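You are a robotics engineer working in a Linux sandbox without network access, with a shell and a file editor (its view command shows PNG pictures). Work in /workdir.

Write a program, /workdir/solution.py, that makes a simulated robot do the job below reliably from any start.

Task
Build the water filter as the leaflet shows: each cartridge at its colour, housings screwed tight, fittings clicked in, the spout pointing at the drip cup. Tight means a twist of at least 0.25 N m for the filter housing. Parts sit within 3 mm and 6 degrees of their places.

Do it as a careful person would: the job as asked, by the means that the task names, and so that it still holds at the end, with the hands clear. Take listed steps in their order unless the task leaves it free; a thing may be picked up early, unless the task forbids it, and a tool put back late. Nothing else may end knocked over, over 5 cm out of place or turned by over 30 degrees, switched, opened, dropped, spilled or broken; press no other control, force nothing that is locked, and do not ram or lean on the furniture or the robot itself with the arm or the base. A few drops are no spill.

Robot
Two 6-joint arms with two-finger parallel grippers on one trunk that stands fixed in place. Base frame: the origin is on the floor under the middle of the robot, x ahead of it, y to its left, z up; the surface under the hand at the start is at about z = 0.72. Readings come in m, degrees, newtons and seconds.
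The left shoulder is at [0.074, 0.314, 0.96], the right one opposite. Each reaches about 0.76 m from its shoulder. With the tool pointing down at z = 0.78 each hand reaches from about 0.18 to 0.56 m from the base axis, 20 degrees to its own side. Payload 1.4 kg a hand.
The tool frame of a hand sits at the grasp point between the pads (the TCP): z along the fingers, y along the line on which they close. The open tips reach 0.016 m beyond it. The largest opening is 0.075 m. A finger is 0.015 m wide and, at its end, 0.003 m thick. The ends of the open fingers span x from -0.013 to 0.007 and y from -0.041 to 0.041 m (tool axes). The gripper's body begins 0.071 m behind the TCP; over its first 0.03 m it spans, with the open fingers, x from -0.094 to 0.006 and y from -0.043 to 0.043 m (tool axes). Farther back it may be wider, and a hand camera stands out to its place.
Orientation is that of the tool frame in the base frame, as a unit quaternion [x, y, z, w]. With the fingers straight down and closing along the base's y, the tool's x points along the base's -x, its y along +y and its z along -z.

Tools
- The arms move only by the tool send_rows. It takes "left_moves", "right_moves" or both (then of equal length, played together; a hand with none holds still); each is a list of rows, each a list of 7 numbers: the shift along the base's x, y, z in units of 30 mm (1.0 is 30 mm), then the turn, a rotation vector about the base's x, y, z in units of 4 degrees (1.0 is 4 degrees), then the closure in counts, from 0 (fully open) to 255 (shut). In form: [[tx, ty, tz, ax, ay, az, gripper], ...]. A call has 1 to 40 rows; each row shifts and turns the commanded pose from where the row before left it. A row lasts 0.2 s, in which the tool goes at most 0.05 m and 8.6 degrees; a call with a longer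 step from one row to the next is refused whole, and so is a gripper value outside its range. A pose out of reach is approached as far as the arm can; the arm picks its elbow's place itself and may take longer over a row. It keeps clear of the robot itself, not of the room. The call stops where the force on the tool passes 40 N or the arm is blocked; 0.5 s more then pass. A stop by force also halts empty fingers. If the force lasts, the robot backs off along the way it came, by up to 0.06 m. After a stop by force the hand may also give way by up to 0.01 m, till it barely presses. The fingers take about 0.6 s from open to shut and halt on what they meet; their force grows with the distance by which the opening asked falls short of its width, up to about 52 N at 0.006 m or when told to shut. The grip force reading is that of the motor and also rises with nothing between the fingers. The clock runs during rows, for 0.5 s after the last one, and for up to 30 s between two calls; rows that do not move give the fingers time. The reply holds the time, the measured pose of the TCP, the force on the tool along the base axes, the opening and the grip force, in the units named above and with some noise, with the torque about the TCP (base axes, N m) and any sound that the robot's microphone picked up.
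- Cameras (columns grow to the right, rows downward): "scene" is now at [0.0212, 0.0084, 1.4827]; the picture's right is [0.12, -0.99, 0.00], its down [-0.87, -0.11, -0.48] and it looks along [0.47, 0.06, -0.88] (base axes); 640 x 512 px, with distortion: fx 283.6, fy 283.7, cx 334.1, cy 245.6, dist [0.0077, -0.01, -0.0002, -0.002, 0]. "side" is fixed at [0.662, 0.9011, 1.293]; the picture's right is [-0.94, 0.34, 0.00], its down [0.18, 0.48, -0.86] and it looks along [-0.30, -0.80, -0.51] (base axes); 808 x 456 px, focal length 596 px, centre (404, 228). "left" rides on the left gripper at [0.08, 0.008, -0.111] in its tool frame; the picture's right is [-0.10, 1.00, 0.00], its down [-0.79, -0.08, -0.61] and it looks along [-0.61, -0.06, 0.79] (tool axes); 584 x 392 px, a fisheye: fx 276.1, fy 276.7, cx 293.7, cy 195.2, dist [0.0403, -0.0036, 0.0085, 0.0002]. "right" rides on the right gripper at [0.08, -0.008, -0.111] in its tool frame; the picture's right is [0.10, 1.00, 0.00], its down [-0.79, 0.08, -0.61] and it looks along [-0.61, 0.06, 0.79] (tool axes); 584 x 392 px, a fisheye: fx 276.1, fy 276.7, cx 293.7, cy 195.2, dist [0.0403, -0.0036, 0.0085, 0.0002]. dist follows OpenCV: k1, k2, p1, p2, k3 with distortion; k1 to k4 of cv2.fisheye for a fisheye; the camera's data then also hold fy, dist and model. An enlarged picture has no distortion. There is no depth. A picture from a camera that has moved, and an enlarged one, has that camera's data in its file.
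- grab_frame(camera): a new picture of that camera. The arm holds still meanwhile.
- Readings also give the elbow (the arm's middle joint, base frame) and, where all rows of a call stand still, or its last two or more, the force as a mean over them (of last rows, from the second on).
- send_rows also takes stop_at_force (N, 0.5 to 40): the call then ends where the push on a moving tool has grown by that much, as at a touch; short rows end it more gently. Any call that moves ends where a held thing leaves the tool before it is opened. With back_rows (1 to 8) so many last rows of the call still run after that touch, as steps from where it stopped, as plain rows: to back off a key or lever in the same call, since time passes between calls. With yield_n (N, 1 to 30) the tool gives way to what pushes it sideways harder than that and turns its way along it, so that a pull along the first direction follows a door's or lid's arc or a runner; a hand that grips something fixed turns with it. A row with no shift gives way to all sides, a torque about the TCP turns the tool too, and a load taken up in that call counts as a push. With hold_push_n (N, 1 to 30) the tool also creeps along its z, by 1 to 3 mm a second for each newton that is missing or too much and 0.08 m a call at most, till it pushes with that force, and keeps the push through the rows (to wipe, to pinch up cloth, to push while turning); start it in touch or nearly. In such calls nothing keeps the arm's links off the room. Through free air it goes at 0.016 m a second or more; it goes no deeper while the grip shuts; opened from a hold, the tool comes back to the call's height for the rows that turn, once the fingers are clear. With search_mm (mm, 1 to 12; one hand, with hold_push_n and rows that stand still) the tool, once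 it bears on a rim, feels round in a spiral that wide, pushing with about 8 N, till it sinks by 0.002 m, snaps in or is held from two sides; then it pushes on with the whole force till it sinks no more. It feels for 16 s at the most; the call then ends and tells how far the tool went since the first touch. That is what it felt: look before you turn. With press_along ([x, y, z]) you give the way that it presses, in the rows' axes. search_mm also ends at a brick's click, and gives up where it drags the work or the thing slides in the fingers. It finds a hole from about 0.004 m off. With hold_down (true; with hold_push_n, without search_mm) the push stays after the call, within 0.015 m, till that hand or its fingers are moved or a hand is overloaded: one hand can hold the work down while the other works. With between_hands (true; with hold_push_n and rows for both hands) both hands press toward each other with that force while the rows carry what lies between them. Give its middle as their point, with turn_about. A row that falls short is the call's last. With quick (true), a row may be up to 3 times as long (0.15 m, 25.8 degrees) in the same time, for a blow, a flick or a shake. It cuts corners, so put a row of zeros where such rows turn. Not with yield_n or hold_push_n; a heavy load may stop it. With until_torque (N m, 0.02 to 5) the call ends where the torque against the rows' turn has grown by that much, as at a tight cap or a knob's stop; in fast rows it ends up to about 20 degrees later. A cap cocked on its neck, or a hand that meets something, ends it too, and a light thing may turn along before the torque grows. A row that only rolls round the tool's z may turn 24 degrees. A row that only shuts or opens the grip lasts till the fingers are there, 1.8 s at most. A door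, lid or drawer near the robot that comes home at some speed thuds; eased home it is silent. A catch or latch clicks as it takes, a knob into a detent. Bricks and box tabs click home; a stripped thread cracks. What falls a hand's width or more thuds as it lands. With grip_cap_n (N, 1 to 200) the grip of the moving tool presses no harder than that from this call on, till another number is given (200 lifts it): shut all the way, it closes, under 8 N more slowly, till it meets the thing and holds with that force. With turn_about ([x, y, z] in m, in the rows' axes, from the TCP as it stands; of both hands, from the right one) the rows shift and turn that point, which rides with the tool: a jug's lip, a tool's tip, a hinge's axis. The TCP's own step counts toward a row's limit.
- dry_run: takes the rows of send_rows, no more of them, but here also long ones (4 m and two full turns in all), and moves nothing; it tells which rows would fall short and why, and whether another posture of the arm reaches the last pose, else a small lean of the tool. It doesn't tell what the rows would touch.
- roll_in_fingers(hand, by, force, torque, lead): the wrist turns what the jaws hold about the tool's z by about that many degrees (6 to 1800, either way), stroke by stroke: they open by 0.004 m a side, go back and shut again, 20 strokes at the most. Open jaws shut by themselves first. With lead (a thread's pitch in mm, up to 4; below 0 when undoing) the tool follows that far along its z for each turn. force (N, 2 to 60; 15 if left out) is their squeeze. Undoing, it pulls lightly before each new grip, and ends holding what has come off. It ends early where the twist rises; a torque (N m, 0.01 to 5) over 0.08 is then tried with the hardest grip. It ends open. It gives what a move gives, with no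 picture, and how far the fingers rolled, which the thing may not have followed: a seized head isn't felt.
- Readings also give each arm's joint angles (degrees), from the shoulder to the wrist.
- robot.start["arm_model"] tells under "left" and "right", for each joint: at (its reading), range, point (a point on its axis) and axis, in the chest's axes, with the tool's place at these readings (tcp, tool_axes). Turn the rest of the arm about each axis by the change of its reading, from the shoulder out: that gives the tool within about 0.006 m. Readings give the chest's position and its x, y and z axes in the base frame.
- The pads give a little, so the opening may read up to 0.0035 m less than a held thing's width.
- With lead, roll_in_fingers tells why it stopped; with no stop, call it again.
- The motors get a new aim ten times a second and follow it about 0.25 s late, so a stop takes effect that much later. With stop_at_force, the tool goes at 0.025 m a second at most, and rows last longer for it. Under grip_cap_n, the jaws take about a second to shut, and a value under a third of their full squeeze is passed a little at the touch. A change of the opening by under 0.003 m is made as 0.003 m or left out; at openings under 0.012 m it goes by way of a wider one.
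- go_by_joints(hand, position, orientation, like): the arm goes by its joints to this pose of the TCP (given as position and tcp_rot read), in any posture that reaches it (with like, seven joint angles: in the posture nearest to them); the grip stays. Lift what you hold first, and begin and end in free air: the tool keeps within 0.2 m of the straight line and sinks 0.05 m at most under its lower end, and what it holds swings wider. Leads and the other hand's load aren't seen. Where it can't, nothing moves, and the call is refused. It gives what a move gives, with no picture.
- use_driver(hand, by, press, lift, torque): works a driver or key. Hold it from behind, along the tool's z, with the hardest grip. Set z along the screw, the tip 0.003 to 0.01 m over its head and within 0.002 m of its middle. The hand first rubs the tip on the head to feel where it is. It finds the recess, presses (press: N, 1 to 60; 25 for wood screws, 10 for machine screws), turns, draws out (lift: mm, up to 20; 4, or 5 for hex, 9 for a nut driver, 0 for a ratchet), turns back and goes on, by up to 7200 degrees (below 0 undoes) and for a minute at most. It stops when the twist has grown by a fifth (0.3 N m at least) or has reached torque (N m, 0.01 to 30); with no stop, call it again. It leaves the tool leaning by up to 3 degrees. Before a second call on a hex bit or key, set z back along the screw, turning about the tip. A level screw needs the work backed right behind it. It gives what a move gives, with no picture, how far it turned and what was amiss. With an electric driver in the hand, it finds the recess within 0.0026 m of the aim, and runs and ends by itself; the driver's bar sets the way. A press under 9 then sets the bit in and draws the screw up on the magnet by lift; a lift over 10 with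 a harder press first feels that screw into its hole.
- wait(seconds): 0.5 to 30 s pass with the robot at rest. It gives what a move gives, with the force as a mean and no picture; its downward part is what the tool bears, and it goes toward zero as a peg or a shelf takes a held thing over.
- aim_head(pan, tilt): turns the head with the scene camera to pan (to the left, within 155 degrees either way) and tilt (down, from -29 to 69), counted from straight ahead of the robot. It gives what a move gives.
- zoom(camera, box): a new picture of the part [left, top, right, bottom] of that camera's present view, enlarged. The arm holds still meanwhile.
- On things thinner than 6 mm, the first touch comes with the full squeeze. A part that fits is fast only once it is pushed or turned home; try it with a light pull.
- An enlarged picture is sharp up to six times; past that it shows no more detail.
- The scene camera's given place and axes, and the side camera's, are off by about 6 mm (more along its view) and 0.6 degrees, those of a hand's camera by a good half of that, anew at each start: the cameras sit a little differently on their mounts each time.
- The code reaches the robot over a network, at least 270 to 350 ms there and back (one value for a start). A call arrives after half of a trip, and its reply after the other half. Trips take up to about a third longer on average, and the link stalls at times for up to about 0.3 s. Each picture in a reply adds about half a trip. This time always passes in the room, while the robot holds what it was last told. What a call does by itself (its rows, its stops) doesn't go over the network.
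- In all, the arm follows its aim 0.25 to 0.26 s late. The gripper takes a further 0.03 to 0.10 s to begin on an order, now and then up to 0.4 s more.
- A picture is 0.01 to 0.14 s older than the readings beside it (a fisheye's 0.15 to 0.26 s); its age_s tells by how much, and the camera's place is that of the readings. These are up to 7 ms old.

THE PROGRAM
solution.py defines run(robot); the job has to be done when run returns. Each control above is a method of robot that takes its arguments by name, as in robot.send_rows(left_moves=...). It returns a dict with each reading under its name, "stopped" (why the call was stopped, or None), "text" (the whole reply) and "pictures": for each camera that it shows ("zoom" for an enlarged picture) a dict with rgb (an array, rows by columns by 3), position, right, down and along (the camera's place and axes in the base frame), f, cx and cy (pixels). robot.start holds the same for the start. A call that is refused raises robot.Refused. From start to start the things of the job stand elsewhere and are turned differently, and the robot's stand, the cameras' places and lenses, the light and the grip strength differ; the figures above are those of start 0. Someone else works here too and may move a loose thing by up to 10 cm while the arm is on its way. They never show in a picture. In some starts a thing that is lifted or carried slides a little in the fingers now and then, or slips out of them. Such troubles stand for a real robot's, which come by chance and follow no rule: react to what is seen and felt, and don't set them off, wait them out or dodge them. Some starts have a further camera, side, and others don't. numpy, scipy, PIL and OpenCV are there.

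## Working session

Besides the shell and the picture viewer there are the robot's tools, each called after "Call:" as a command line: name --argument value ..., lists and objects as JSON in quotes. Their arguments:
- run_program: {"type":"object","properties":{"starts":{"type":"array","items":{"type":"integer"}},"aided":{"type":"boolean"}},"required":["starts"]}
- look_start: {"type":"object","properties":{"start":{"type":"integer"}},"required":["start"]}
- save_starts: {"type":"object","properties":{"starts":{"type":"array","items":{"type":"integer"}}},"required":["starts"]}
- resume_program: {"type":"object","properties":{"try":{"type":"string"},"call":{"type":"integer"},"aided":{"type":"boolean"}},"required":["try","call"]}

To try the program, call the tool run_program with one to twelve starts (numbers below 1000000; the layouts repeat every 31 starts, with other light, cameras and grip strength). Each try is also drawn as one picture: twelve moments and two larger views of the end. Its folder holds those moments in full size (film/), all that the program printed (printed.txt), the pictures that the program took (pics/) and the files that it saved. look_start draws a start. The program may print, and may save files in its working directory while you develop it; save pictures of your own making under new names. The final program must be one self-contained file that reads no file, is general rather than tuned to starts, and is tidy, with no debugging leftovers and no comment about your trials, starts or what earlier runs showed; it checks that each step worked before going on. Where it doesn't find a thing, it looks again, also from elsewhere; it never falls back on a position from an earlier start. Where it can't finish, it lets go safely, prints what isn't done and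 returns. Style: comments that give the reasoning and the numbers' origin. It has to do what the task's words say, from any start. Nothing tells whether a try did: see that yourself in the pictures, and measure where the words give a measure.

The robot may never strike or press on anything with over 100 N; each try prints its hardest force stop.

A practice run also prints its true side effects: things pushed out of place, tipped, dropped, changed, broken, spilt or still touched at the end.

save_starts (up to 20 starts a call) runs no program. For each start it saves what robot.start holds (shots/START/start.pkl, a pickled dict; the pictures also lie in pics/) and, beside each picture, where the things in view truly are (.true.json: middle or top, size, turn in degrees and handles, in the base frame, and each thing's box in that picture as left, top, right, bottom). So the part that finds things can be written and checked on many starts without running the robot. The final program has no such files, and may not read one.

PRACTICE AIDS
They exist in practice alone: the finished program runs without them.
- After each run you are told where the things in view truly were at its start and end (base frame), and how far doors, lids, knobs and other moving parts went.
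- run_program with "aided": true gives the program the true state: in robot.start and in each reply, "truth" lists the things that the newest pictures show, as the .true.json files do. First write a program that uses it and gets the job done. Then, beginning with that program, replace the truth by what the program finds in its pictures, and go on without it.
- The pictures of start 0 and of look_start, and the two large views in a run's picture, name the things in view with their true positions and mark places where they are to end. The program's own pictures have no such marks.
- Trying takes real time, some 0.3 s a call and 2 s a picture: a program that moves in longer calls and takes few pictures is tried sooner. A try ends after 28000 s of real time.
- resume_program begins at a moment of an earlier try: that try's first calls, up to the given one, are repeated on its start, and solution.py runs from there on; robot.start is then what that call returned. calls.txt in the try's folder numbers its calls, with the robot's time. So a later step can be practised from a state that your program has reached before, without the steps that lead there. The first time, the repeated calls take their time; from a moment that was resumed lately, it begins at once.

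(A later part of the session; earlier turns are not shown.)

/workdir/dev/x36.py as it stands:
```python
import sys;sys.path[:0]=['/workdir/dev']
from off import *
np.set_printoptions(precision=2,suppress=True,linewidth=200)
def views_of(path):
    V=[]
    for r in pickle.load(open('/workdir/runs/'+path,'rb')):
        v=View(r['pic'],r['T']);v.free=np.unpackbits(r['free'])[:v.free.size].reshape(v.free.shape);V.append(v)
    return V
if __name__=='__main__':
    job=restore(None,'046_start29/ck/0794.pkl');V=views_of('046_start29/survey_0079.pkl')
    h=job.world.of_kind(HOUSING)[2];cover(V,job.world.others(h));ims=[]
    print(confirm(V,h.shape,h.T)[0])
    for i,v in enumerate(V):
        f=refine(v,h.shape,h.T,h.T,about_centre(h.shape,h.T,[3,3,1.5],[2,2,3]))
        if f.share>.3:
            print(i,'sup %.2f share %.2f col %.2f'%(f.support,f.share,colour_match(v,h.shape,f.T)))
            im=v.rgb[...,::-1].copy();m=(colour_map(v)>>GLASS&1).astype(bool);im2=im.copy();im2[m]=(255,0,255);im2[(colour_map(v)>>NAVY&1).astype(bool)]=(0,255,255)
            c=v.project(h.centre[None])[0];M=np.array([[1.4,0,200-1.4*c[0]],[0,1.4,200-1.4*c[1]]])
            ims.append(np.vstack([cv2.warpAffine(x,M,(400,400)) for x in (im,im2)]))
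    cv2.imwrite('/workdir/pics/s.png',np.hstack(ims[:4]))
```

```bash
cd /workdir && cat src/k_job.py
```

```text
from j_survey import *

# ----------------------------------------------------------------------------------------------
# The job
# ----------------------------------------------------------------------------------------------
ATTEMPTS = 9
SCREW_GRIP = 108 * MM   # so high on a housing that the fingers pass over the neighbours' discs


class Seat:
    """Where a thing is to end on its holder (mm, degrees), and how it gets there.

    gates: the heights above that place at which it has to find its way onto or into something, each
    with the seat whose thing forms that gate, if any. release: the height at which it is let go.
    proud: how much too high it may then look, which is well under the lowest gate."""

    def __init__(self, kind, place, gates, release, proud, turn=0):
        self.kind, self.gates, self.release, self.proud = kind, gates, release * MM, proud * MM
        self.T = pose(spin(2, turn * DEG), np.multiply(place, MM))
        self.rise = (gates[0][0] + 25 - max(release, 0)) * MM      # from the release to free air
        self.holder = self.thing = None
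        self.placed = self.done = False     # a housing or a fitting is placed first, and then made fast

    @property
    def place(self):
        return self.holder.T @ self.T

    @property
    def holds(self):
        """Whether its thing was last seen on it, however well it sat."""
        return bool(self.thing) and norm((self.thing.T - self.place)[:2, 3]) < 5 * MM

    @property
    def release_place(self):
        return shifted(self.place, Z * max(self.release, 0))


def leaflet_steps():
    """The seats, step by step. Within a step the leaflet leaves the order free."""
    rings = [Seat(RING, (x, COLLAR_Y, DECK), [(17.6, None)], 17.7, 4.5) for x in COLLAR_X]
    cartridges = [Seat(kind, (x, COLLAR_Y, DECK), [(24.6, None)], 1, 7) for kind, x in zip(CARTRIDGES, COLLAR_X)]
    discs = [Seat(DISC, (x, COLLAR_Y, DECK + CAP_TOP), [(10, under)], 0, 5) for under, x in zip(cartridges, COLLAR_X)]
    housings = [Seat(HOUSING, (x, COLLAR_Y, DECK + 4), [(111, under), (13.4, None)], 3, 11.5)
                for under, x in zip(discs, COLLAR_X)]
    cup = Seat(CUP, (FRAME_X, FRAME_Y, SHELF), [(4.4, None)], -1.5, 3)
    grid = Seat(GRID, (FRAME_X, FRAME_Y, SHELF + 4), [(15.6, None)], -2, 5)
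    knob, nipple, spout = (Seat(kind, (SOCKETS[name][0], SOCKET_Y, SOCKETS[name][1]), [(length, None)], 0, 3.5, 180)
                           for kind, name, length in ((KNOB, "knob", STEM), (NIPPLE, "nipple", STEM),
                                                      (SPOUT, "spout", SPOUT_STEM)))
    return [rings, cartridges, discs, housings, [cup], [grid], [knob, nipple], [spout]]


class Job(Surveyor):
    def __init__(self, robot):
        super().__init__(robot)
        self.refused = robot.Refused
        self.steps = leaflet_steps()
        self.seats = sum(self.steps, [])

    # ---- putting a thing on its seat

    def fetch(self, seat):
        """Takes the seat's thing, or else the easiest loose one of its kind, in a grip that serves there."""
        rise, used = seat.rise + 5 * MM, [other.thing for other in self.seats]
        thing = seat.thing or min((thing for thing in self.world.of_kind(seat.kind) if thing not in used),
                                  key=lambda thing: self.planner.effort(thing, seat.release_place, rise))
        for _ in range(6):
            goal, lift = seat.release_place, max(40 * MM, seat.rise if thing.holder else 0)
            wedged = thing.kind is RING and thing.T[2, 2] < np.cos(9 * DEG)     # it is first laid flat
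            other = thing if wedged else self.planner.hindrance(thing)
            if other:
                arm, grip, turn = self.planner.easiest(other, *self.planner.taking_costs(other, 40 * MM))
                self.pick(arm, other, grip, turn, 40 * MM)
                self.put_aside(arm)
                continue
            arm, grip, turn, target = self.planner.next_move(thing, lift, goal, rise)
            swivel = thing.kind is SPOUT and target is not goal
            self.pick(arm, thing, grip, turn, 0 if swivel else lift)
            if target is goal:
                return arm
            (self.swivel if swivel else self.put_down)(arm, target)
        raise Trouble("no grip serves for the " + thing.kind.name)

    def swivel(self, arm, T):
        """Turns the spout in its hole, as far as the way is free, till its outlet points as at pose T."""
        spout, (before, holder), tcp = arm.held, self.source, arm.tcp
        angles = np.linspace(0, wrap(heading(T[:3, 0]) - heading(before[:3, 0])), 32)
        path = np.array([turned(tcp, Z * angle, before[:3, 3]) for angle in angles])
        ease = self.world.ease(arm, arm.joints_for(path), arm.opening)[:, :len(RADII)].min(1)
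        stopped = arm.shake(path[np.logical_and.accumulate(ease > min(ease[0], 0.5) - 0.2)])
        self.let_go(arm)
        spout.T, spout.holder = pose(spin(2, heading(spout.T[:3, 0])), before[:3, 3]), holder
        done(stopped)

    def put_down(self, arm, T):
        if arm.held.kind is not SPOUT:
            return super().put_down(arm, T)
        block = self.world.of_kind(BLOCK)[0]
        seat = Seat(SPOUT, Z * BLOCK_TOP, [(SPOUT_STEM, None)], 0, 0, heading((inv(block.T) @ T)[:3, 0]) / DEG)
        seat.holder, spout = block, arm.held
        self.set_on(arm, seat)
        if (arm.tcp @ arm.in_hand - seat.place)[2, 3] > 5 * MM:
            raise Trouble("it does not go into its block")
        self.let_go(arm)
        spout.T, spout.holder = seat.place, block

    def take_aim(self, arm, seat, under, **doubts):
        """Looks at the held thing and the holder from one posture, so that the arm's errors drop out.
        Returns the pose to aim at, which follows the top of the thing underneath, since that may lean."""
        middle = apply(seat.holder.T, seat.T[:3, 3] * [1, 0.3, 0] + Z * 0.03)
        self.see_held(arm, **doubts)
        view = self.frame(arm, arm.held, disc_round(middle, 0.08))
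        doubt = self.see_holder(arm, view, seat.holder)
        aim = seat.place
        if under:
            T, play = under.place, 2 * MM if under.kind is DISC else 0.5 * MM
            found = self.locate(view, under.thing, doubt(T[:3, 3]) + spread([play, play, 0.3 * MM], 1.2 * DEG), T)
            note("under", found, T)
            if found.support > 0.4:
                top = Z * under.thing.shape.corners[:, 2].max() - Z * 5 * MM
                under.thing.T, aim = found.T, shifted(aim, (apply(found.T, top) - apply(T, top)) * [1, 1, 0])
            elif colour_match(view, under.thing.shape, T) < 0.2:
                under.placed, under.done, under.thing.lost = False, False, True
                raise Trouble("the %s has left its place" % under.kind.name)
        return aim

    def pass_gate(self, arm, seat, turn, gate, under):
        """Shakes the held thing down through a gate. Where it lands on the rim, the soft arm slides off
        sideways by some millimetres; then the aim is moved back by as much, and circles."""
        def goal(x, y, height):
            return shifted(aim @ turn, aim[:3, :3] @ [x, y, height]) @ inv(arm.in_hand)

        def place():
            T = inv(aim) @ arm.tcp @ arm.in_hand
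            note("at", T[:3, 3] / MM, T[:2, 2] / DEG, arm.force)
            return T[:2, 3], T[2, 3] if T[2, 2] > np.cos(7 * DEG) else gate      # tilted, it hangs on the rim

        blur = 3 * MM * (seat.kind is SPOUT)    # its mirror finish leaves its height in doubt
        low = max(gate - 9 * MM - blur / 2, seat.release)
        passed = max(gate - 3.5 * MM - blur, (gate + low) / 2 - blur)
        for attempt in range(3):
            aim = self.take_aim(arm, seat, under)
            self.settle(arm, goal(0, 0, gate + 10 * MM), arm.in_hand[:3, 3], 1.5 * MM)
            aim = self.take_aim(arm, seat, under)
            path = polyline(16, (0, 0, gate + 7 * MM), (0, 0, low))
            for radius in np.array([0, 1, 1.8, 2.6] + [3.6, 4.6] * (attempt > 0 and not under)) * MM:
                if radius:
                    k = np.arange(1, 25)[:, None]
                    circle = np.hstack([np.cos(0.7 * k), np.sin(0.7 * k), 0 * k]) * np.minimum(1, (24 - k) / 3)
                    path = path[-1] + np.minimum(1, k / 8) * (radius * circle - [*np.clip(miss, -5 * MM, 5 * MM), 0])
                done(arm.shake([goal(*point) for point in path]))
                miss, height = place()
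                if height < passed + MM:
                    self.see_held(arm)      # it may have slid up in the fingers instead
                    miss, height = place()
                if height < passed and (radius or norm(miss) < 2.5 * MM):
                    return lambda height: goal(0, 0, height), bool(radius)
                if norm(path[-1, :2] - miss) > 11 * MM:
                    break
            self.lift(arm, gate + 12 * MM - height)
        raise Trouble("it does not go in")

    def click(self, arm, seat):
        """Pushes a fitting harder and harder, up to the 30 N that any push fit needs, till it is heard
        to snap. Either way it is left in its socket."""
        for force in (8, 14, 20, 25, 30, 34, 37):
            stopped = arm.exert(force * DOWN, arm.in_hand[:3, 3])
            note("push", force, arm.force, arm.clicked, stopped)
            if arm.clicked or stopped:
                break
        arm.relax()
        seat.placed, seat.done, seat.thing.holder = True, arm.clicked, self.base
        self.let_go(arm)
        if not seat.done:
            raise Trouble("it does not click in")
        if not self.sits(arm, seat, seat.proud):    # it is locked now, and must not be pulled at
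            print("The %s has clicked in, but is not seen to sit straight." % seat.kind.name)
        seat.thing.T, seat.thing.lost = seat.place, False

    def push_home(self, seat):
        """Takes a fitting that stands in its socket anew, in a grip that can push harder."""
        thing = seat.thing
        arm, grip, turn = self.planner.easiest(thing, *self.planner.taking_costs(thing, push=35))
        self.pick(arm, thing, grip, turn, 0)
        self.click(arm, seat)

    def measure(self, arm, view, seat):
        """How a seat's thing lies relative to it; None if it isn't seen there."""
        thing = seat.thing
        self.see_holder(arm, view, self.base)
        found = self.locate(view, thing, spread(np.array([2, 2, 5]) * MM, 3 * DEG), seat.place)
        T = inv(seat.place) @ found.T
        note("seated", thing.kind.name, found.support, found.count, T[:3, 3] / MM, T[:2, 2] / DEG, heading(T[:3, 0]) / DEG)
        if found.support < 0.5:
            return None
        thing.T = found.T
        return T

    def sits(self, arm, seat, proud):
        """Whether a thing is on its seat; a doubtful picture is followed by others from elsewhere."""
        thing = seat.thing
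        thing.T = seat.place
        view = self.frame(arm, thing, disc_round(thing.T[:3, 3], 0.09))
        for look in range(3):
            T = self.measure(arm, view, seat)
            askew = T is not None and not thing.kind.round and abs(wrap(heading(T[:3, 0]), np.pi)) > 5.5 * DEG
            if T is not None and norm(T[:2, 3]) < 3.5 * MM and T[2, 3] < proud and T[2, 2] > np.cos(5.5 * DEG) and not askew:
                thing.T = seat.place @ pose(None, Z * max(T[2, 3], 0) * (thing.kind is HOUSING))
                return True
            if thing.kind is RING and T is not None and T[2, 2] < np.cos(9 * DEG):
                break
            if look < 2:
                arm, view = self.look_from_elsewhere(thing.centre, 0.1, 0.18, 0.3)
        thing.lost = T is None
        return False

    def set_on(self, arm, seat):
        if seat.kind is RING:
            return self.hook_ring(arm, seat)
        turn = self.bring(arm, seat.release_place, seat.rise)
        for k, (gate, under) in enumerate(seat.gates):
            goal, skewed = self.pass_gate(arm, seat, turn, gate * MM, under)
            lower = (seat.gates[k + 1][0] + 17) * MM if k + 1 < len(seat.gates) else seat.release
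            if skewed or lower < gate * MM - 9 * MM:
                done(arm.ease_to(goal(lower)))

    def hook_ring(self, arm, seat):
        """The inner finger can't pass the collar's rim, so a ring has to fall the rest of the way. One that
        catches the rim as it falls will wedge: its far half is dipped round the collar and drawn against
        it, and it is let go only when a picture shows that half under the rim."""
        def goal(up, out):
            T = seat.release_place @ turn @ inv(arm.in_hand) @ dip
            return shifted(T, (Z * up + unit((seat.place[:3, 3] - apply(T, TIP)) * [1, 1, 0]) * out) * MM)

        far = Y * np.sign(arm.in_hand[1, 3])
        dip = turned(np.eye(4), np.cross(arm.in_hand[:3, 2], far) * 8 * DEG, TIP)
        turn = self.bring(arm, seat.release_place, seat.rise, dip)
        half = spin(2, np.array([-70, 0, 70]) * DEG) @ unit(far @ arm.in_hand[:3, :3] * [1, 1, 0]) * 24.4 * MM
        for _ in range(4):
            self.take_aim(arm, seat, None)
            self.settle(arm, goal(13, 1.5), arm.in_hand[:3, 3], 1.3 * MM)
            self.take_aim(arm, seat, None)
            path = polyline(16, (13, 1.5), (8, 1.5), (2.5, 1.5), (0, -1.5), (-1, -1.5))
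            done(arm.shake([goal(up, out) for up, out in path]))
            before = inv(seat.place) @ arm.tcp @ arm.in_hand
            self.take_aim(arm, seat, None, fresh=True, bend=5)
            T = inv(seat.place) @ arm.tcp @ arm.in_hand
            note("hook", *[np.array([[*unit(T[:2, :3] @ half[1])], [*unit(T[:2, :3] @ np.cross(Z, half[1]))]]) @ x for x in (before[:2, 3] / MM, T[:2, 3] / MM, T[:2, 2] / DEG)], before[2, 3] / MM, T[2, 3] / MM, apply(T, half)[:, 2] / MM)
            if apply(T, half)[:, 2].max() < 15.5 * MM and norm(T[:2, 3]) < 2.3 * MM and T[2, 2] > np.cos(12 * DEG):
                return
            self.lift(arm, 20 * MM)
        raise Trouble("it does not go round the collar")

    def claim_ring(self, seat):
        """A ring that hangs on a collar belongs to that seat, however it got there. Unless it still rests
        on the rim, it counts as placed; in doubt, one try takes it for this and another for that."""
        for ring in self.world.of_kind(RING):
            T = inv(seat.place) @ ring.T
            if norm(T[:2, 3]) < 7 * MM:
                for other in self.seats:
                    other.thing = None if other.thing is ring else other.thing
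                high_side = T[2, 3] + 26.5 * MM * norm(T[:2, 2])
                seat.thing, ring.holder = ring, self.base
                seat.placed = high_side < (17.3 + self.planner.whim * self.draw.uniform(-4, 4)) * MM

    def press_ring(self, seat):
        """Frees a ring that is wedged round its collar. A corner of the shut fingertips follows the
        collar's wall (radius 23 mm) down onto the ring's high side, stepping out past the rim."""
        def goal(radius, up):
            R = attitude(ways + turns, leans)
            corner = np.array([5.5, 0, 16]) + np.outer(np.sign(turns), 3.2 * Y)
            place = spin(2, ways) @ X * radius + Z * up - np.einsum("nij,nj->ni", R, corner)
            return poses(R, seat.place[:3, 3] + place * MM)

        ring, arm = seat.thing, self.active
        if (ring.T - seat.place)[2, 3] > seat.proud or not arm:
            aside, turns, leans = (v.ravel() * DEG for v in np.meshgrid(range(-45, 46, 15), range(-90, 91, 45), [0, 10]))
            ways, ring.T = heading(-ring.T[:3, 2]) + aside, seat.place
            costs = {arm: self.world.stance_costs(arm, goal(25, 9), 0, 35 * MM, True) + 3 * aside ** 2
                     + leans + self.planner.whim * self.draw.random(len(aside)) for arm in self.arms.values()}
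            arm = min(costs, key=lambda arm: costs[arm].min())
            k = np.argmin(costs[arm])
            note("press", costs[arm][k], arm.hand, aside[k] / DEG, turns[k] / DEG, leans[k] / DEG)
            self.hover(arm, goal(25, 9)[k], 40 * MM, 0)
            for up in (35, 27):
                self.see_holder(arm, self.frame(arm, ring, disc_round(ring.centre, 0.08)), self.base)
                self.settle(arm, goal(24.3, up)[k], TIP, 1.3 * MM)
            path = polyline(18, (24.3, 27), (24.3, 17), (25.3, 14), (23.5, 8))
            done(arm.shake([goal(*point)[k] for point in path]))
            note("pressed", (apply(arm.tcp, TIP) - apply(goal(23.5, 8)[k], TIP)) / MM)
            self.rise_clear(arm)
        seat.done = self.sits(arm, seat, seat.proud)
        if not seat.done:
            raise Trouble("it is wedged on its collar")

    def install(self, seat):
        """Puts a thing on its seat. One that did not sit the last time is taken off and put on anew."""
        arm = self.fetch(seat)
        seat.thing = arm.held
        self.set_on(arm, seat)
        if seat.kind in FITTINGS:
            return self.click(arm, seat)
        self.let_go(arm)
        seat.thing.holder = self.base
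        if not self.sits(arm, seat, seat.proud):
            raise Trouble("it does not sit as it should")
        seat.placed, seat.done, seat.thing.lost = True, seat.kind is not HOUSING, False

    # ---- screwing

    def screw_grip(self, thing, lean, bearing):
        R = attitude(bearing, lean)
        return poses(R, thing.T[:3, 3] + Z * SCREW_GRIP - R @ PAD)

    def stroke(self, thing):
        """The arm, lean and range of bearings that give the longest free stroke round a housing."""
        strokes = []
        for arm in self.arms.values():
            bearings = heading(thing.T[:3, 3] - waist(arm.hand)) + np.arange(-110, 111, 5) * DEG
            for lean in np.arange(0, 51, 10) * DEG:
                costs = self.world.stance_costs(arm, self.screw_grip(thing, lean, bearings), 0.068, 45 * MM)
                for first in range(len(bearings)):
                    for last in range(first + 4, len(bearings)):
                        worst = costs[first:last + 1].max()
                        strokes.append((worst + 2 / (bearings[last] - bearings[first]) + (lean > 41 * DEG),
                                        arm, lean, bearings[last], bearings[first]))
        cost, *stroke = min(strokes, key=lambda s: s[0] + self.planner.whim * self.draw.random())
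        note("STROKE", cost, stroke[0].hand, np.array(stroke[1:]) / DEG)
        if not np.isfinite(cost):
            raise Trouble("no room to turn it")
        return stroke

    def tighten(self, arm):
        """Whether a housing holds against well over the 0.25 N m asked for. The aim creeps on round its
        axis by 0.6 degrees a row, so that the arm's lag adds no more than 0.2 N m to the stop's torque."""
        arm.grip(0, grip_cap_n=40)
        tcp = arm.tcp
        joints = np.array([arm.exact_joints_for(turned(tcp, -Z * k * 0.6 * DEG, apply(tcp, PAD))) for k in range(24)])
        stopped = arm.send(arm.aim + joints[1:] - joints[0], until_torque=0.36)
        note("tighten", str(stopped)[:17], wrap(heading(tcp[:3, 1]) - heading(arm.tcp[:3, 1])) / DEG)
        arm.relax()
        return "torque" in str(stopped)

    def screw(self, seat):
        """Turns a housing down in strokes: two turns of a 4 mm thread. The grip of a stroke slips at
        0.5 N m, so that the end of the thread can't be rammed."""
        thing = seat.thing
        arm, lean, start, end = self.stroke(thing)
        self.hover(arm, self.screw_grip(thing, lean, start), 45 * MM, 0.068)
        self.settle(arm, shifted(self.screw_grip(thing, lean, start), Z * 35 * MM), PAD, 2.5 * MM)
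        turned_by, tight, stalls = 0.0, False, 0
        while not tight and turned_by < 1300 * DEG and stalls < 4:
            view = self.frame(arm, thing, disc_round(thing.T[:3, 3], 0.08))
            self.see_holder(arm, view, self.base)
            found = self.locate(view, thing, spread(np.array([1, 1, 2]) * MM, DEG))
            note("housing", found, thing.T, (inv(seat.place) @ found.T)[:3, 3] / MM)
            if found.support > 0.5:
                thing.T = pose(thing.T[:3, :3], found.T[:3, 3])
            done(arm.ease_to(self.screw_grip(thing, lean, start), 5 * MM))
            arm.grip(0, grip_cap_n=25 if turned_by < 850 * DEG else 40)
            bearings = np.linspace(start, end, int((start - end) / (5 * DEG)) + 2)
            path = [shifted(T, -Z * MM * (1 + 4 * (start - b) / (2 * np.pi)))
                    for b, T in zip(bearings, self.screw_grip(thing, lean, bearings))]
            before = heading(arm.tcp[:3, 1])
            stopped = arm.follow([arm.exact_joints_for(T) for T in path[1:]], 0.15, until_torque=0.3)
            note("stroke", wrap(before - heading(arm.tcp[:3, 1])) / DEG, arm.torque[2], str(stopped)[:17])
            if stopped:
                tight, stalls = self.tighten(arm), stalls + 1
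            else:
                arm.relax()
            gone = (before - heading(arm.tcp[:3, 1]) + 0.5) % (2 * np.pi) - 0.5
            turned_by += gone
            arm.grip(0.068)
            thing.T = shifted(thing.T, -Z * 4 * MM * gone / (2 * np.pi))
            back = np.linspace(start - gone, start, int(gone / (8 * DEG)) + 3)[1:]
            done(arm.follow([arm.exact_joints_for(T) for T in self.screw_grip(thing, lean, back)], 0.2))
        self.rise_clear(arm)
        seat.done = self.sits(arm, seat, 3 * MM) and tight
        if not seat.done:
            raise Trouble("it is not screwed down tight")

    # ---- the whole

    def recover(self):
        """Brings the working hand into the clear, empties it, and finds whatever has gone missing."""
        arm = self.active
        if arm and arm.held:
            if arm.opening < SHUT:
                arm.drop()
            else:
                with suppress(Trouble):
                    self.see_held(arm, fresh=True)
        if arm and not arm.held and arm.opening < arm.width + SPARE / 2:
            arm.grip(min(arm.width + SPARE, OPEN))
        if arm:
            self.rise_clear(arm)
        if arm and arm.held:
            self.put_aside(arm)
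        for thing in self.world.things:
            if thing.lost:
                self.find_again(thing)

    def persist(self, step, *arguments):
        """Tries a step till it works, each time a little differently."""
        self.world.sore = []
        for attempt in range(ATTEMPTS):
            self.planner.whim = 0.15 * attempt
            try:
                self.recover()
                return step(*arguments)
            except (Trouble, self.refused) as trouble:
                note("TROUBLE", step.__name__, trouble)
                self.world.sore += [(arm, arm.q) for arm in self.arms.values() if arm is self.active]
                last = trouble
        raise Trouble(str(last))

    def advance(self):
        """Works on the first seat that is not done. If its thing can't be had, the step's others go first."""
        for seat in self.steps[0]:
            if not seat.done:
                self.claim_ring(seat)
        step, seat = next((step, seat) for step in self.steps for seat in step if not seat.done)
        seat.placed &= seat.holds
        make_fast = {RING: self.press_ring, HOUSING: self.screw}.get(seat.kind, self.push_home)
        try:
            (make_fast if seat.placed else self.install)(seat)
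        except Trouble:
            step.sort(key=lambda other: other is seat and not seat.thing)
            raise

    def order_seats(self):
        """Far seats first, as seen from where the things lie, so that none is built in."""
        for step in self.steps:
            source = np.mean([thing.centre for seat in step for thing in self.world.of_kind(seat.kind)], 0)
            for seat in step:
                seat.holder = self.base
            step.sort(key=lambda seat: -norm(seat.place[:3, 3] - source))

    def build(self):
        for step in (self.wake, self.learn_arms, self.take_stock, self.order_seats):
            self.persist(step)
        for _ in range(2 * len(self.seats)):
            if not all(seat.done for seat in self.seats):
                self.persist(self.advance)

    def withdraw(self):
        """Empties the hands and folds the arms. As a last resort, a held thing is lowered till it touches."""
        for thing in self.world.things:
            thing.lost = False
        try:
            self.persist(lambda: self.active and self.park(self.active))
        except Trouble:
            arm = self.active
            if arm and arm.held:
                down = arm.joints_for(np.array([shifted(arm.tcp, -Z * k * 0.01) for k in range(25)]))
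                arm.follow(down[joint_room(down) > 0], stop_at_force=12)
                self.let_go(arm)
            raise


def run(robot):
    job = Job(robot)
    for stage in (job.build, job.withdraw):
        try:
            stage()
        except (Trouble, robot.Refused) as trouble:
            print("Stopped:", trouble)
    undone = [seat.kind.name + " (in place, but not fast)" * seat.placed for seat in job.seats if not seat.done]
    print("Not done: " + ", ".join(undone) if undone else "The water filter is built.")
```

```bash
cd /workdir && cat src/j_survey.py; cat dev/x38.py; grep -n "def views_of" -A14 dev/x36.py; cat dev/x35.py
```

```text
from i_hands import *

# ----------------------------------------------------------------------------------------------
# Getting to know the arms and the table, and finding things again
# ----------------------------------------------------------------------------------------------
# Postures whose pictures together cover the table, for the left arm and mirrored for the right one:
# x, y, z of the TCP, lean and bearing.
SURVEY = ((0.34, 0.10, 1.0, 15, -20), (0.24, 0.10, 0.98, 0, -20), (0.24, 0.30, 0.98, -10, 0),
          (0.35, 0.31, 1.0, 3, 12), (0.43, 0.30, 1.0, 20, 0), (0.44, 0.20, 1.02, 32, 10))
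# What the leaflet lists, and what that stands in; tall things first, since they hide the others.
STOCK = [(kind, 1) for kind in CARTRIDGES[::-1]] + [(HOUSING, 3), (BLOCK, 1), (RING, 3), (CUP, 1), (DISC, 3), (GRID, 1),
                                                    (KNOB, 1), (NIPPLE, 1)]


def levels_of(kind):
    return (RACK_TOP, 0) if kind is RING else (0,)


class Surveyor(Hands):
    def sweep(self, arm, postures=SURVEY, scatter=0.0):
        """Wide pictures from postures over the table."""
        s = SIDE[arm.hand]
        for posture in postures:
            x, y, z, lean, bearing = posture + scatter * self.draw.uniform(-1, 1, 5) * [0.05, 0.05, 0.01, 10, 25]
            q = arm.joints_for(pose(attitude(s * bearing * DEG, lean * DEG), [x, s * y, z]))
            if joint_room(q) > 0 and self.world.ease(arm, q[None], arm.opening).min() > 2:
                self.go(arm, q, 0.25)
                for left, right in ((-1.15, 0.05), (-0.05, 1.15)):
                    yield self.shoot(arm, apply(arm.tcp @ arm.mount, [[left, -0.95, 1], [right, 0.25, 1]]))

    def survey(self, scatter=0.0):
        arms = sorted(self.arms.values(), key=lambda arm: arm is not self.active)
        return [view for arm in arms for view in self.sweep(arm, scatter=scatter)]

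    def wake(self):
        """Raises both arms and finds where each camera sits on its hand."""
        for arm in self.arms.values():
            arm.agree()
            done(arm.follow([waiting_posture(arm)]))
        for arm in self.arms.values():
            for _ in range(3):
                if arm.find_fingers():
                    break
                self.look_from_elsewhere(np.array([0.35, 0.25 * SIDE[arm.hand], TABLE]), 0.1, 0.3, 0.4)

    def spot_base(self):
        """The base, by its blue label, as an arm that is not yet calibrated sees it."""
        for scatter in (0, 1, 1):
            for arm in self.arms.values():
                for q in self.viewpoints(arm, np.array([0.45, 0.02, TABLE]), 0.36, 0.46, 2 + scatter):
                    self.go(arm, q, 0.25)
                    view = self.shoot(arm, disc_round(np.array([0.45, 0.02, TABLE]), 0.22))
                    for group in filter(None, guesses(view, BASE)):
                        found = best_of(view, BASE.shape, group, arm.doubt(group[0][:3, 3]))
                        note("spot", found, found.T)
                        if found.support > 0.7 and found.share > 0.6:
                            return arm, [(view.q, view.side, inv(view.T) @ found.T, found.cov)]
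        raise Trouble("the base is not found")

    def sight_base(self, arm, base, sightings):
        """Looks at the base from the eight postures that tell most about the arm's errors (each time
        the one that adds most information). Returns where this arm takes the base to be."""
        middle = base[:3, 3] + Z * 0.03
        postures = list(self.viewpoints(arm, middle, 0.25, 0.45, 150))
        noise = np.repeat([0.6 * MM, 0.15 * DEG], 3)[:, None]
        gains = [J.T @ J for J in (arm.error_jacobian(q, 0, middle) / noise * ERROR_SIZE for q in postures)]
        known, chosen = np.eye(len(ERROR_SIZE)), []
        while len(sightings) < 8 and postures:
            while len(chosen) + len(sightings) < 8 and postures:
                k = int(np.argmax([np.linalg.slogdet(known + gain)[1] for gain in gains]))
                known += gains.pop(k)
                chosen.append(postures.pop(k))
            while chosen:
                self.go(arm, chosen.pop(int(np.argmin([norm(q - arm.q) for q in chosen]))), 0.25)
                view = self.shoot(arm, apply(base, BASE.shape.corners * 1.2))
                found = self.locate(view, Thing(BASE, base), 2 * arm.doubt(base[:3, 3]))
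                note("cal", found, base)
                if found.support > 0.6 and found.share > 0.4:
                    sightings.append((view.q, view.side, inv(view.T) @ found.T, found.cov))
                    base = calibrate(arm, sightings, base, True)
        return base

    def learn_arms(self):
        """Calibrates both arms on the base, which is taken to stand midway between their verdicts."""
        first, sightings = self.spot_base()
        seen = first.tcp @ first.mount @ sightings[0][2]
        base = calibrate(first, sightings, pose(spin(2, heading(seen[:3, 0])), [*seen[:2, 3], TABLE]) @ BASE.rests[0], True)
        records, verdicts = {arm: sightings if arm is first else [] for arm in self.arms.values()}, []
        for arm in sorted(records, key=lambda arm: arm is not first):
            base = self.sight_base(arm, base, records[arm])
            verdicts.append(base)
        base = nudged(verdicts[0], difference(verdicts[1], verdicts[0]) / 2)
        for arm, sightings in records.items():
            calibrate(arm, sightings, base, False)
        note("base at", base[:3, 3] / MM, heading(base[:3, 0]) / DEG, difference(*verdicts) / MM)
        self.base = Thing(BASE, base)
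        self.world.things.append(self.base)

    def find_furniture(self, views):
        """The table's corner gives the walls and the neighbouring work place, which is kept clear of."""
        world = self.world
        corners = [pose(None, [x, y, TABLE]) for x in np.arange(0.15, 0.24, 0.01) for y in np.arange(-0.58, -0.4, 0.01)]
        table = find_among(views, TABLE_TOP, world.things, corners, 0.05)
        if table is None:
            return False
        x, y, _ = table.T[:3, 3]
        boards = [pose(spin(2, turn * DEG), [x + dx, y + dy, TABLE]) @ LEAFLET.rests[0] for turn in (-5, -2, 1, 4)
                  for dx in np.arange(0.36, 0.425, 0.01) for dy in np.arange(0.45, 0.56, 0.015)]
        leaflet = find_among(views, LEAFLET, world.things, boards, 0.1)
        if leaflet is None:
            return False
        world.screens = [leaflet, Thing(LEAFLET, pose(None, [x + 0.385, y + 1.155, TABLE]) @ LEAFLET.rests[0]),
                         obstacle((0.15, 0.945, 0), (0.32, 2, 0.05), table.T)]
        world.room[1:] = [obstacle((-1, -1, 0), (2, y, 2)), obstacle((x + 0.58, -1, 0), (2, 2, 2)),
                          obstacle((0.05, 1.1, 0), (0.4, 2, 0.2), table.T)]
        return True

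    def find_spout(self, views, known):
        for block in self.world.of_kind(BLOCK):
            spout = find_among(views, SPOUT, known, spout_stands(block, 72))
            if spout:
                turn = heading((inv(block.T) @ spout.T)[:3, 0])
                return [Thing(SPOUT, block.T @ pose(spin(2, turn), Z * BLOCK_TOP * MM), block)]
        return []

    def take_stock(self):
        """Finds the furniture and all things, with more pictures from other places while any is missing."""
        world, views = self.world, []
        for scatter in (0, 1, 1):
            views += self.survey(scatter)
            for kind, count in STOCK:
                for _ in range(count):      # things that touch show as one patch, until one of them is known
                    lacking = count - len(world.of_kind(kind))
                    if lacking:
                        known = world.others(None)
                        found = find(views, kind, known, lacking, levels_of(kind))
                        world.things += found or (find(views, kind, known, lacking, (4, 12), True) if scatter else [])
            if not world.of_kind(SPOUT):
                world.things += self.find_spout(views, world.others(None))
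            furnished = world.screens or self.find_furniture(views)
            missing = [kind.name for kind, count in STOCK + [(SPOUT, 1)] if len(world.of_kind(kind)) < count]
            if furnished and not missing:
                break
        else:
            raise Trouble("not found: " + ", ".join(missing or ["the table's corner and the leaflet"]))
        rack = find_among(views, RACK, world.others(None), [
            pose(R, [*ring.T[:2, 3], TABLE]) for ring in world.of_kind(RING) for R in spin(2, headings(RACK, np.eye(4)))])
        world.things += [rack] if rack else []

    def likely_poses(self, thing):
        """Where a thing may be if it was only hidden, was never lifted or, if a ring, has fallen round a collar."""
        places = [thing.T, self.source[0]] if self.source else [thing.T]
        if thing.kind is RING:
            lies = [standing()] + [pose(spin(2, way * DEG) @ spin(0, tilt * DEG), Z * height * MM)
                                   for tilt, height in ((15, 9), (23, 11)) for way in range(0, 360, 30)]
            places += [self.base.T @ shifted(T, np.array([x, COLLAR_Y, DECK]) * MM) for x in COLLAR_X for T in lies]
        others = [t for t in self.world.of_kind(thing.kind) if t is not thing]
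        return [T for T in places if all(norm((T - t.T)[:3, 3]) > 20 * MM for t in others)]

    def find_again(self, thing):
        """Looks round the place where a thing was last seen, and then over the whole table."""
        views, spot, kind = [], np.r_[thing.centre[:2], TABLE + 0.02], thing.kind
        for stage in range(5):
            if stage < 3:
                views += [self.look_from_elsewhere(spot, 0.17)[1] for _ in range(2 - min(stage, 1))]
            else:
                views += self.survey(stage - 3)
            known = [t for t in self.world.others(thing) if t.holder is not thing and not t.lost]
            found = self.find_spout(views, known) if kind is SPOUT else find(views, kind, known, 1, levels_of(kind))
            found = found or [t for t in [find_among(views, kind, known, self.likely_poses(thing))] if t]
            if not found and kind is not SPOUT:
                found = find(views, kind, known, 1, (6, 20, 36, 50), True)
            if found:
                self.world.move(thing, min(found[0].T @ kind.turns, key=lambda T: norm(difference(T, thing.T)[3:])))
                thing.holder = found[0].holder or (thing.holder if norm(thing.centre[:2] - spot[:2]) < 5 * MM else None)
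                thing.lost = False
                return
        raise Trouble("the %s is not found" % kind.name)
import sys;sys.path[:0]=['/workdir/dev']
from off import *
import off,time
from x36 import views_of
job=restore(None,'046_start29/ck/0794.pkl');h=job.world.of_kind(HOUSING)[2];known=job.world.others(h)
_h=Shape.hides
_g=off.guesses
def g2(view,kind,known=(),levels=(0,)):
    for group in _g(view,kind,known,levels):
        yield [shifted(T,d) for T in group for d in [np.zeros(3),*(spin(2,np.arange(6)*np.pi/3)@X*0.016)]]
for glass in (0,1):
  Shape.hides=(lambda s,e,p,g,glass=False:_h(s,e,p,g,True)) if glass else _h
  for sv in ('0079','0160','0198'):
    V=views_of('046_start29/survey_%s.pkl'%sv);cover(V,known);print('glass',glass,sv,'true score %.2f'%confirm(V,h.shape,h.T)[0])
    for jit in (0,1):
        off.guesses=g2 if jit else _g;L=[];off.note=lambda *a:L.append(a);t0=time.time()
        f=off.find(V,HOUSING,known,1)
        L.sort(key=lambda a:-a[2]);print('   jit',jit,'%.0fs'%(time.time()-t0),[(round(a[2],2),round(norm(a[3]-h.centre)/MM)) for a in L[:4]],flush=True)
4:def views_of(path):
5-    V=[]
6-    for r in pickle.load(open('/workdir/runs/'+path,'rb')):
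7-        v=View(r['pic'],r['T']);v.free=np.unpackbits(r['free'])[:v.free.size].reshape(v.free.shape);V.append(v)
8-    return V
9-if __name__=='__main__':
10-    job=restore(None,'046_start29/ck/0794.pkl');V=views_of('046_start29/survey_0079.pkl')
11-    h=job.world.of_kind(HOUSING)[2];cover(V,job.world.others(h));ims=[]
12-    print(confirm(V,h.shape,h.T)[0])
13-    for i,v in enumerate(V):
14-        f=refine(v,h.shape,h.T,h.T,about_centre(h.shape,h.T,[3,3,1.5],[2,2,3]))
15-        if f.share>.3:
16-            print(i,'sup %.2f share %.2f col %.2f'%(f.support,f.share,colour_match(v,h.shape,f.T)))
17-            im=v.rgb[...,::-1].copy();m=(colour_map(v)>>GLASS&1).astype(bool);im2=im.copy();im2[m]=(255,0,255);im2[(colour_map(v)>>NAVY&1).astype(bool)]=(0,255,255)
18-            c=v.project(h.centre[None])[0];M=np.array([[1.4,0,200-1.4*c[0]],[0,1.4,200-1.4*c[1]]])
import sys;sys.path[:0]=['/workdir/dev']
from off import *
np.set_printoptions(precision=3,suppress=True,linewidth=200)
job=restore(None,sys.argv[1]+'/ck/'+sys.argv[2]+'.pkl')
for t in job.world.things: print(t.kind.name,t.centre,t.T[:3,2])
```

```bash
cd /workdir && ls runs/046_start85/ck | tr '\n' ' '; echo; grep -n "noway" runs/046_start*/notes.txt | cut -c1-260 | awk -F: '!s[$1 substr($3,12,200)]++' | head -30; grep -n "def restore" -A25 solution.py; sed -n 1,96p src/b_kin.py
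```

```text
0000.pkl 0006.pkl 0041.pkl 0079.pkl 0100.pkl 0127.pkl 0148.pkl 0175.pkl 0197.pkl 0220.pkl 0244.pkl 0266.pkl 0288.pkl 0319.pkl 0365.pkl 0399.pkl 0444.pkl 0494.pkl 0531.pkl 0553.pkl 0596.pkl 0615.pkl 
runs/046_start71/notes.txt:557:#677 1638s noway 7.35 [2.09 0.49] [ 71.47  75.47 -50.65  64.86 -30.29 -84.15] [-12.27  32.77  34.4   18.71 -30.5  -93.71]
runs/046_start78/notes.txt:523:#616 1451s noway 18.09 [3.33 1.14] [ 62.    69.38 -39.91  25.6   42.97 -44.72] [  4.09  46.86  -0.31  12.    29.9  -40.19]
runs/046_start78/notes.txt:589:#698 1645s noway 27.22 [ 1.46 -0.  ] [ 63.13  67.06 -30.78   1.49   5.77  39.31] [ -5.58  29.18  36.21 -16.69 -15.5   34.78]
runs/046_start78/notes.txt:604:#715 1684s noway 19.58 [3.33 0.1 ] [ 62.75  67.53 -38.42  25.16  31.65  -6.8 ] [ -7.22  29.03  36.91 -20.29   2.1  -16.01]
runs/046_start85/notes.txt:522:#607 1438s noway 43.25 [0.82 3.33] [ 19.04  34.54  32.18  30.71 -26.12 -74.75] [ -64.86   68.48  -37.98   48.92  -29.77 -111.2 ]
runs/046_start85/notes.txt:525:#608 1438s noway 26.69 [0.82 3.33] [ -3.39  49.06   5.32  61.31  -8.98 -20.44] [ -64.86   68.48  -37.98   48.92  -29.77 -111.2 ]
runs/046_start85/notes.txt:528:#609 1438s noway 26.52 [0.82 3.33] [  0.3   49.04   5.64  61.48  -8.08 -18.65] [ -64.86   68.48  -37.98   48.92  -29.77 -111.2 ]
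runs/046_start85/notes.txt:531:#610 1438s noway 44.24 [0.82 3.33] [ 20.35  36.27  29.96  43.76 -17.84 -42.56] [ -64.86   68.48  -37.98   48.92  -29.77 -111.2 ]
runs/046_start85/notes.txt:534:#611 1438s noway 33.06 [0.82 3.33] [ 25.02  24.42  51.94  19.97 -26.46 -77.17] [ -64.86   68.48  -37.98   48.92  -29.77 -111.2 ]
runs/046_start85/notes.txt:537:#612 1438s noway 33.46 [0.82 3.33] [  8.99  24.53  51.54  23.47 -25.03 -69.67] [ -64.86   68.48  -37.98   48.92  -29.77 -111.2 ]
runs/046_start85/notes.txt:540:#613 1438s noway 47.59 [0.82 3.33] [ 13.56  40.29  21.24  38.01 -26.   -70.41] [ -64.86   68.48  -37.98   48.92  -29.77 -111.2 ]
runs/046_start85/notes.txt:543:#614 1438s noway 37.99 [0.82 3.33] [ 17.04  41.56  20.25  50.01 -17.04 -38.72] [ -64.86   68.48  -37.98   48.92  -29.77 -111.2 ]
runs/046_start85/notes.txt:546:#615 1438s noway 23.91 [0.82 3.33] [-3.55 50.6   2.84 64.09  2.46  1.48] [ -64.86   68.48  -37.98   48.92  -29.77 -111.2 ]
runs/046_start85/notes.txt:550:#616 1438s noway 45.21 [0.82 3.33] [ 10.26  35.35  32.67  42.79 -18.25 -41.73] [ -64.86   68.48  -37.98   48.92  -29.77 -111.2 ]
runs/046_start85/notes.txt:553:#617 1438s noway 39.53 [0.82 3.33] [ 12.78  28.55  45.47  30.55 -23.87 -59.  ] [ -64.86   68.48  -37.98   48.92  -29.77 -111.2 ]
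runs/046_start85/notes.txt:556:#618 1438s noway 18.14 [0.82 3.33] [  3.22  59.55 -15.93  69.86 -15.17 -33.37] [ -64.86   68.48  -37.98   48.92  -29.77 -111.2 ]
runs/046_start85/notes.txt:559:#619 1438s noway 32.77 [0.82 3.33] [ 10.44  24.67  52.23  19.72 -27.28 -77.  ] [ -64.86   68.48  -37.98   48.92  -29.77 -111.2 ]
runs/046_start85/notes.txt:562:#620 1438s noway 35.65 [0.82 3.33] [  4.76  42.62  19.17  52.35 -15.36 -32.95] [ -64.86   68.48  -37.98   48.92  -29.77 -111.2 ]
2686:def restore(robot,path):
2687-    class U(pickle.Unpickler):
2688-        def persistent_load(s,p): return robot if p=='robot' else (robot.Refused if robot else KeyError) if p=='refused' else globals()[p[1:]] if p[0]=='C' else KINDS_BY_NAME[p[1:]] if p[0]=='K' else KINDS_BY_NAME[p[1:]].shape
2689-    Spy.calls,job=U(open(glob.glob('/workdir/runs/'+path)[0],'rb')).load()
2690-    if not hasattr(job.world,'sore'): job.world.sore=[];job.world.platform=World().platform;del job.world.room[1]
2691-    return job
2692-
2693-at=lambda x,y,z,yaw=0: pose(spin(2,yaw*DEG),np.array([x,y,z])*MM)
2694-T0=time.time();LIMIT=75;RESUME=None;UNTIL=None;SAVE_VIEWS=False
2695-_persist=Job.persist
2696-def _p(self,step,*a):
2697-    tag=step.__name__
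2698-    if tag=='advance': x=next(x for st in self.steps for x in st if not x.done);tag='%s %s %d'%('screw' if x.placed else 'install',x.kind.name,x.T[0,3]/MM)
2699-    if tag in self.__dict__.setdefault('_done',set()): return
2700-    checkpoint(self,tag)
2701-    if UNTIL and UNTIL in tag: raise SystemExit
2702-    r=_persist(self,step,*a)
2703-    if ' ' not in tag: self._done.add(tag)
2704-    return r
2705-Job.persist=_p
2706-_survey=Surveyor.survey
2707-def _sv(self,*a,**k):
2708-    V=_survey(self,*a,**k)
2709-    if SAVE_VIEWS: dump('survey_%04d'%Spy.calls,[dict(pack(v),free=np.packbits(v.free)) for v in V])
2710-    return V
2711-Surveyor.survey=_sv
from a_geom import *

# ----------------------------------------------------------------------------------------------
# Kinematics (link lengths and ranges from robot.start["arm_model"], the same for both arms)
# ----------------------------------------------------------------------------------------------
# Angles: waist, shoulder, elbow, wrist pitch, wrist yaw, roll; all zero with the upper arm upright
# and the forearm and tool pointing ahead. Every function takes stacks of angles or poses.
SIDE = {"left": 1.0, "right": -1.0}
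AXES = (2, 1, 1, 1, 2, 0)
LINKS = np.array([[.02, 0, 0], [0, 0, .264], [.245, 0, .06], [.074, 0, 0], [0, 0, 0], [.1663, 0, -.044]])
TOOL = np.array([[0, 0, 1.0], [0, 1, 0], [-1, 0, 0]])
# The elbow is straight at -76 degrees and the wrist locks at a yaw of 90: both ranges stop short.
LOW = np.array([-140, -88, -58, -88, -82, -118]) * DEG
HIGH = np.array([140, 118, 85, 88, 82, 118]) * DEG


def waist(hand):
    return np.array([0.06, 0.3 * SIDE[hand], 0.96])


def spin(axis, angle):
    """Rotation matrices about a coordinate axis."""
    angle = np.asarray(angle, float)
    R = np.zeros(angle.shape + (3, 3))
    i, j = (axis + 1) % 3, (axis + 2) % 3
    R[..., axis, axis] = 1
    R[..., i, i] = R[..., j, j] = np.cos(angle)
    R[..., j, i] = np.sin(angle)
    R[..., i, j] = -R[..., j, i]
    return R


def poses(R, p):
    shape = np.broadcast_shapes(np.shape(R)[:-2], np.shape(p)[:-1])
    T = np.zeros(shape + (4, 4))
    T[..., :3, :3], T[..., :3, 3], T[..., 3, 3] = R, p, 1
    return T


def chain(hand, q):
    """Tool pose, and each joint's place and frame."""
    q = np.asarray(q, float)
    p, R = np.broadcast_to(waist(hand), q.shape[:-1] + (3,)), np.eye(3)
    places, frames = [], []
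    for k in range(6):
        R = R @ spin(AXES[k], q[..., k])
        places.append(p)
        frames.append(R)
        p = p + R @ LINKS[k]
    return poses(R @ TOOL, p), np.stack(places, -2), np.stack(frames, -3)


def forward(hand, q):
    return chain(hand, q)[0]


def backward(hand, T):
    """Joint angles for a tool pose, with the elbow up; NaN where it is out of reach."""
    R = T[..., :3, :3] @ TOOL.T
    wrist = T[..., :3, 3] - R @ LINKS[5] - waist(hand)
    q0 = np.arctan2(wrist[..., 1], wrist[..., 0])
    M = spin(2, -q0) @ R
    pitch = np.arctan2(-M[..., 2, 0], M[..., 0, 0])
    r = np.hypot(wrist[..., 0], wrist[..., 1]) - LINKS[0, 0] - LINKS[3, 0] * np.cos(pitch)
    z = wrist[..., 2] + LINKS[3, 0] * np.sin(pitch)
    d, upper, fore = np.hypot(r, z), norm(LINKS[1]), norm(LINKS[2])
    with np.errstate(invalid="ignore"):
        q1 = np.arctan2(r, z) - np.arccos((d * d + upper ** 2 - fore ** 2) / (2 * d * upper))
        bend = np.arccos((d * d - upper ** 2 - fore ** 2) / (2 * upper * fore))
    q2 = bend - np.arctan2(LINKS[2, 0], LINKS[2, 2])
    return np.stack([q0, q1, q2, wrap(pitch - q1 - q2), np.arcsin(np.clip(M[..., 1, 0], -1, 1)),
                     np.arctan2(-M[..., 1, 2], M[..., 1, 1])], -1)


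def jacobian(hand, q, point):
    """Shift of a point riding with the tool, and the tool's turn, for a turn of each joint."""
    _, places, frames = chain(hand, q)
    axes = frames[np.arange(6), :, AXES]
    return np.vstack([np.cross(axes, point - places).T, axes.T])


def weight_torques(hand, q):
    """Rough torque of the arm's own weight on each joint (N m); only its shape over q matters."""
    T, places, frames = chain(hand, q)
    axes = frames[np.arange(6), :, AXES]
    torques = np.zeros(6)
    for centre, mass, last in (((places[1] + places[2]) / 2, 1.1, 1), ((places[2] + places[3]) / 2, 0.7, 2),
                               (places[4], 0.45, 3), ((places[5] + T[:3, 3]) / 2, 1.0, 5)):
        lever = centre - places[:last + 1]
        torques[:last + 1] -= 9.81 * mass * (axes[:last + 1, 0] * lever[:, 1] - axes[:last + 1, 1] * lever[:, 0])
    return torques


def attitude(bearing, lean, roll=0.0):
    """The tool pointing down, leant toward a bearing (the camera goes low), then rolled."""
    return spin(2, bearing) @ spin(1, np.pi / 2 - np.asarray(lean)) @ TOOL @ spin(2, roll)
```

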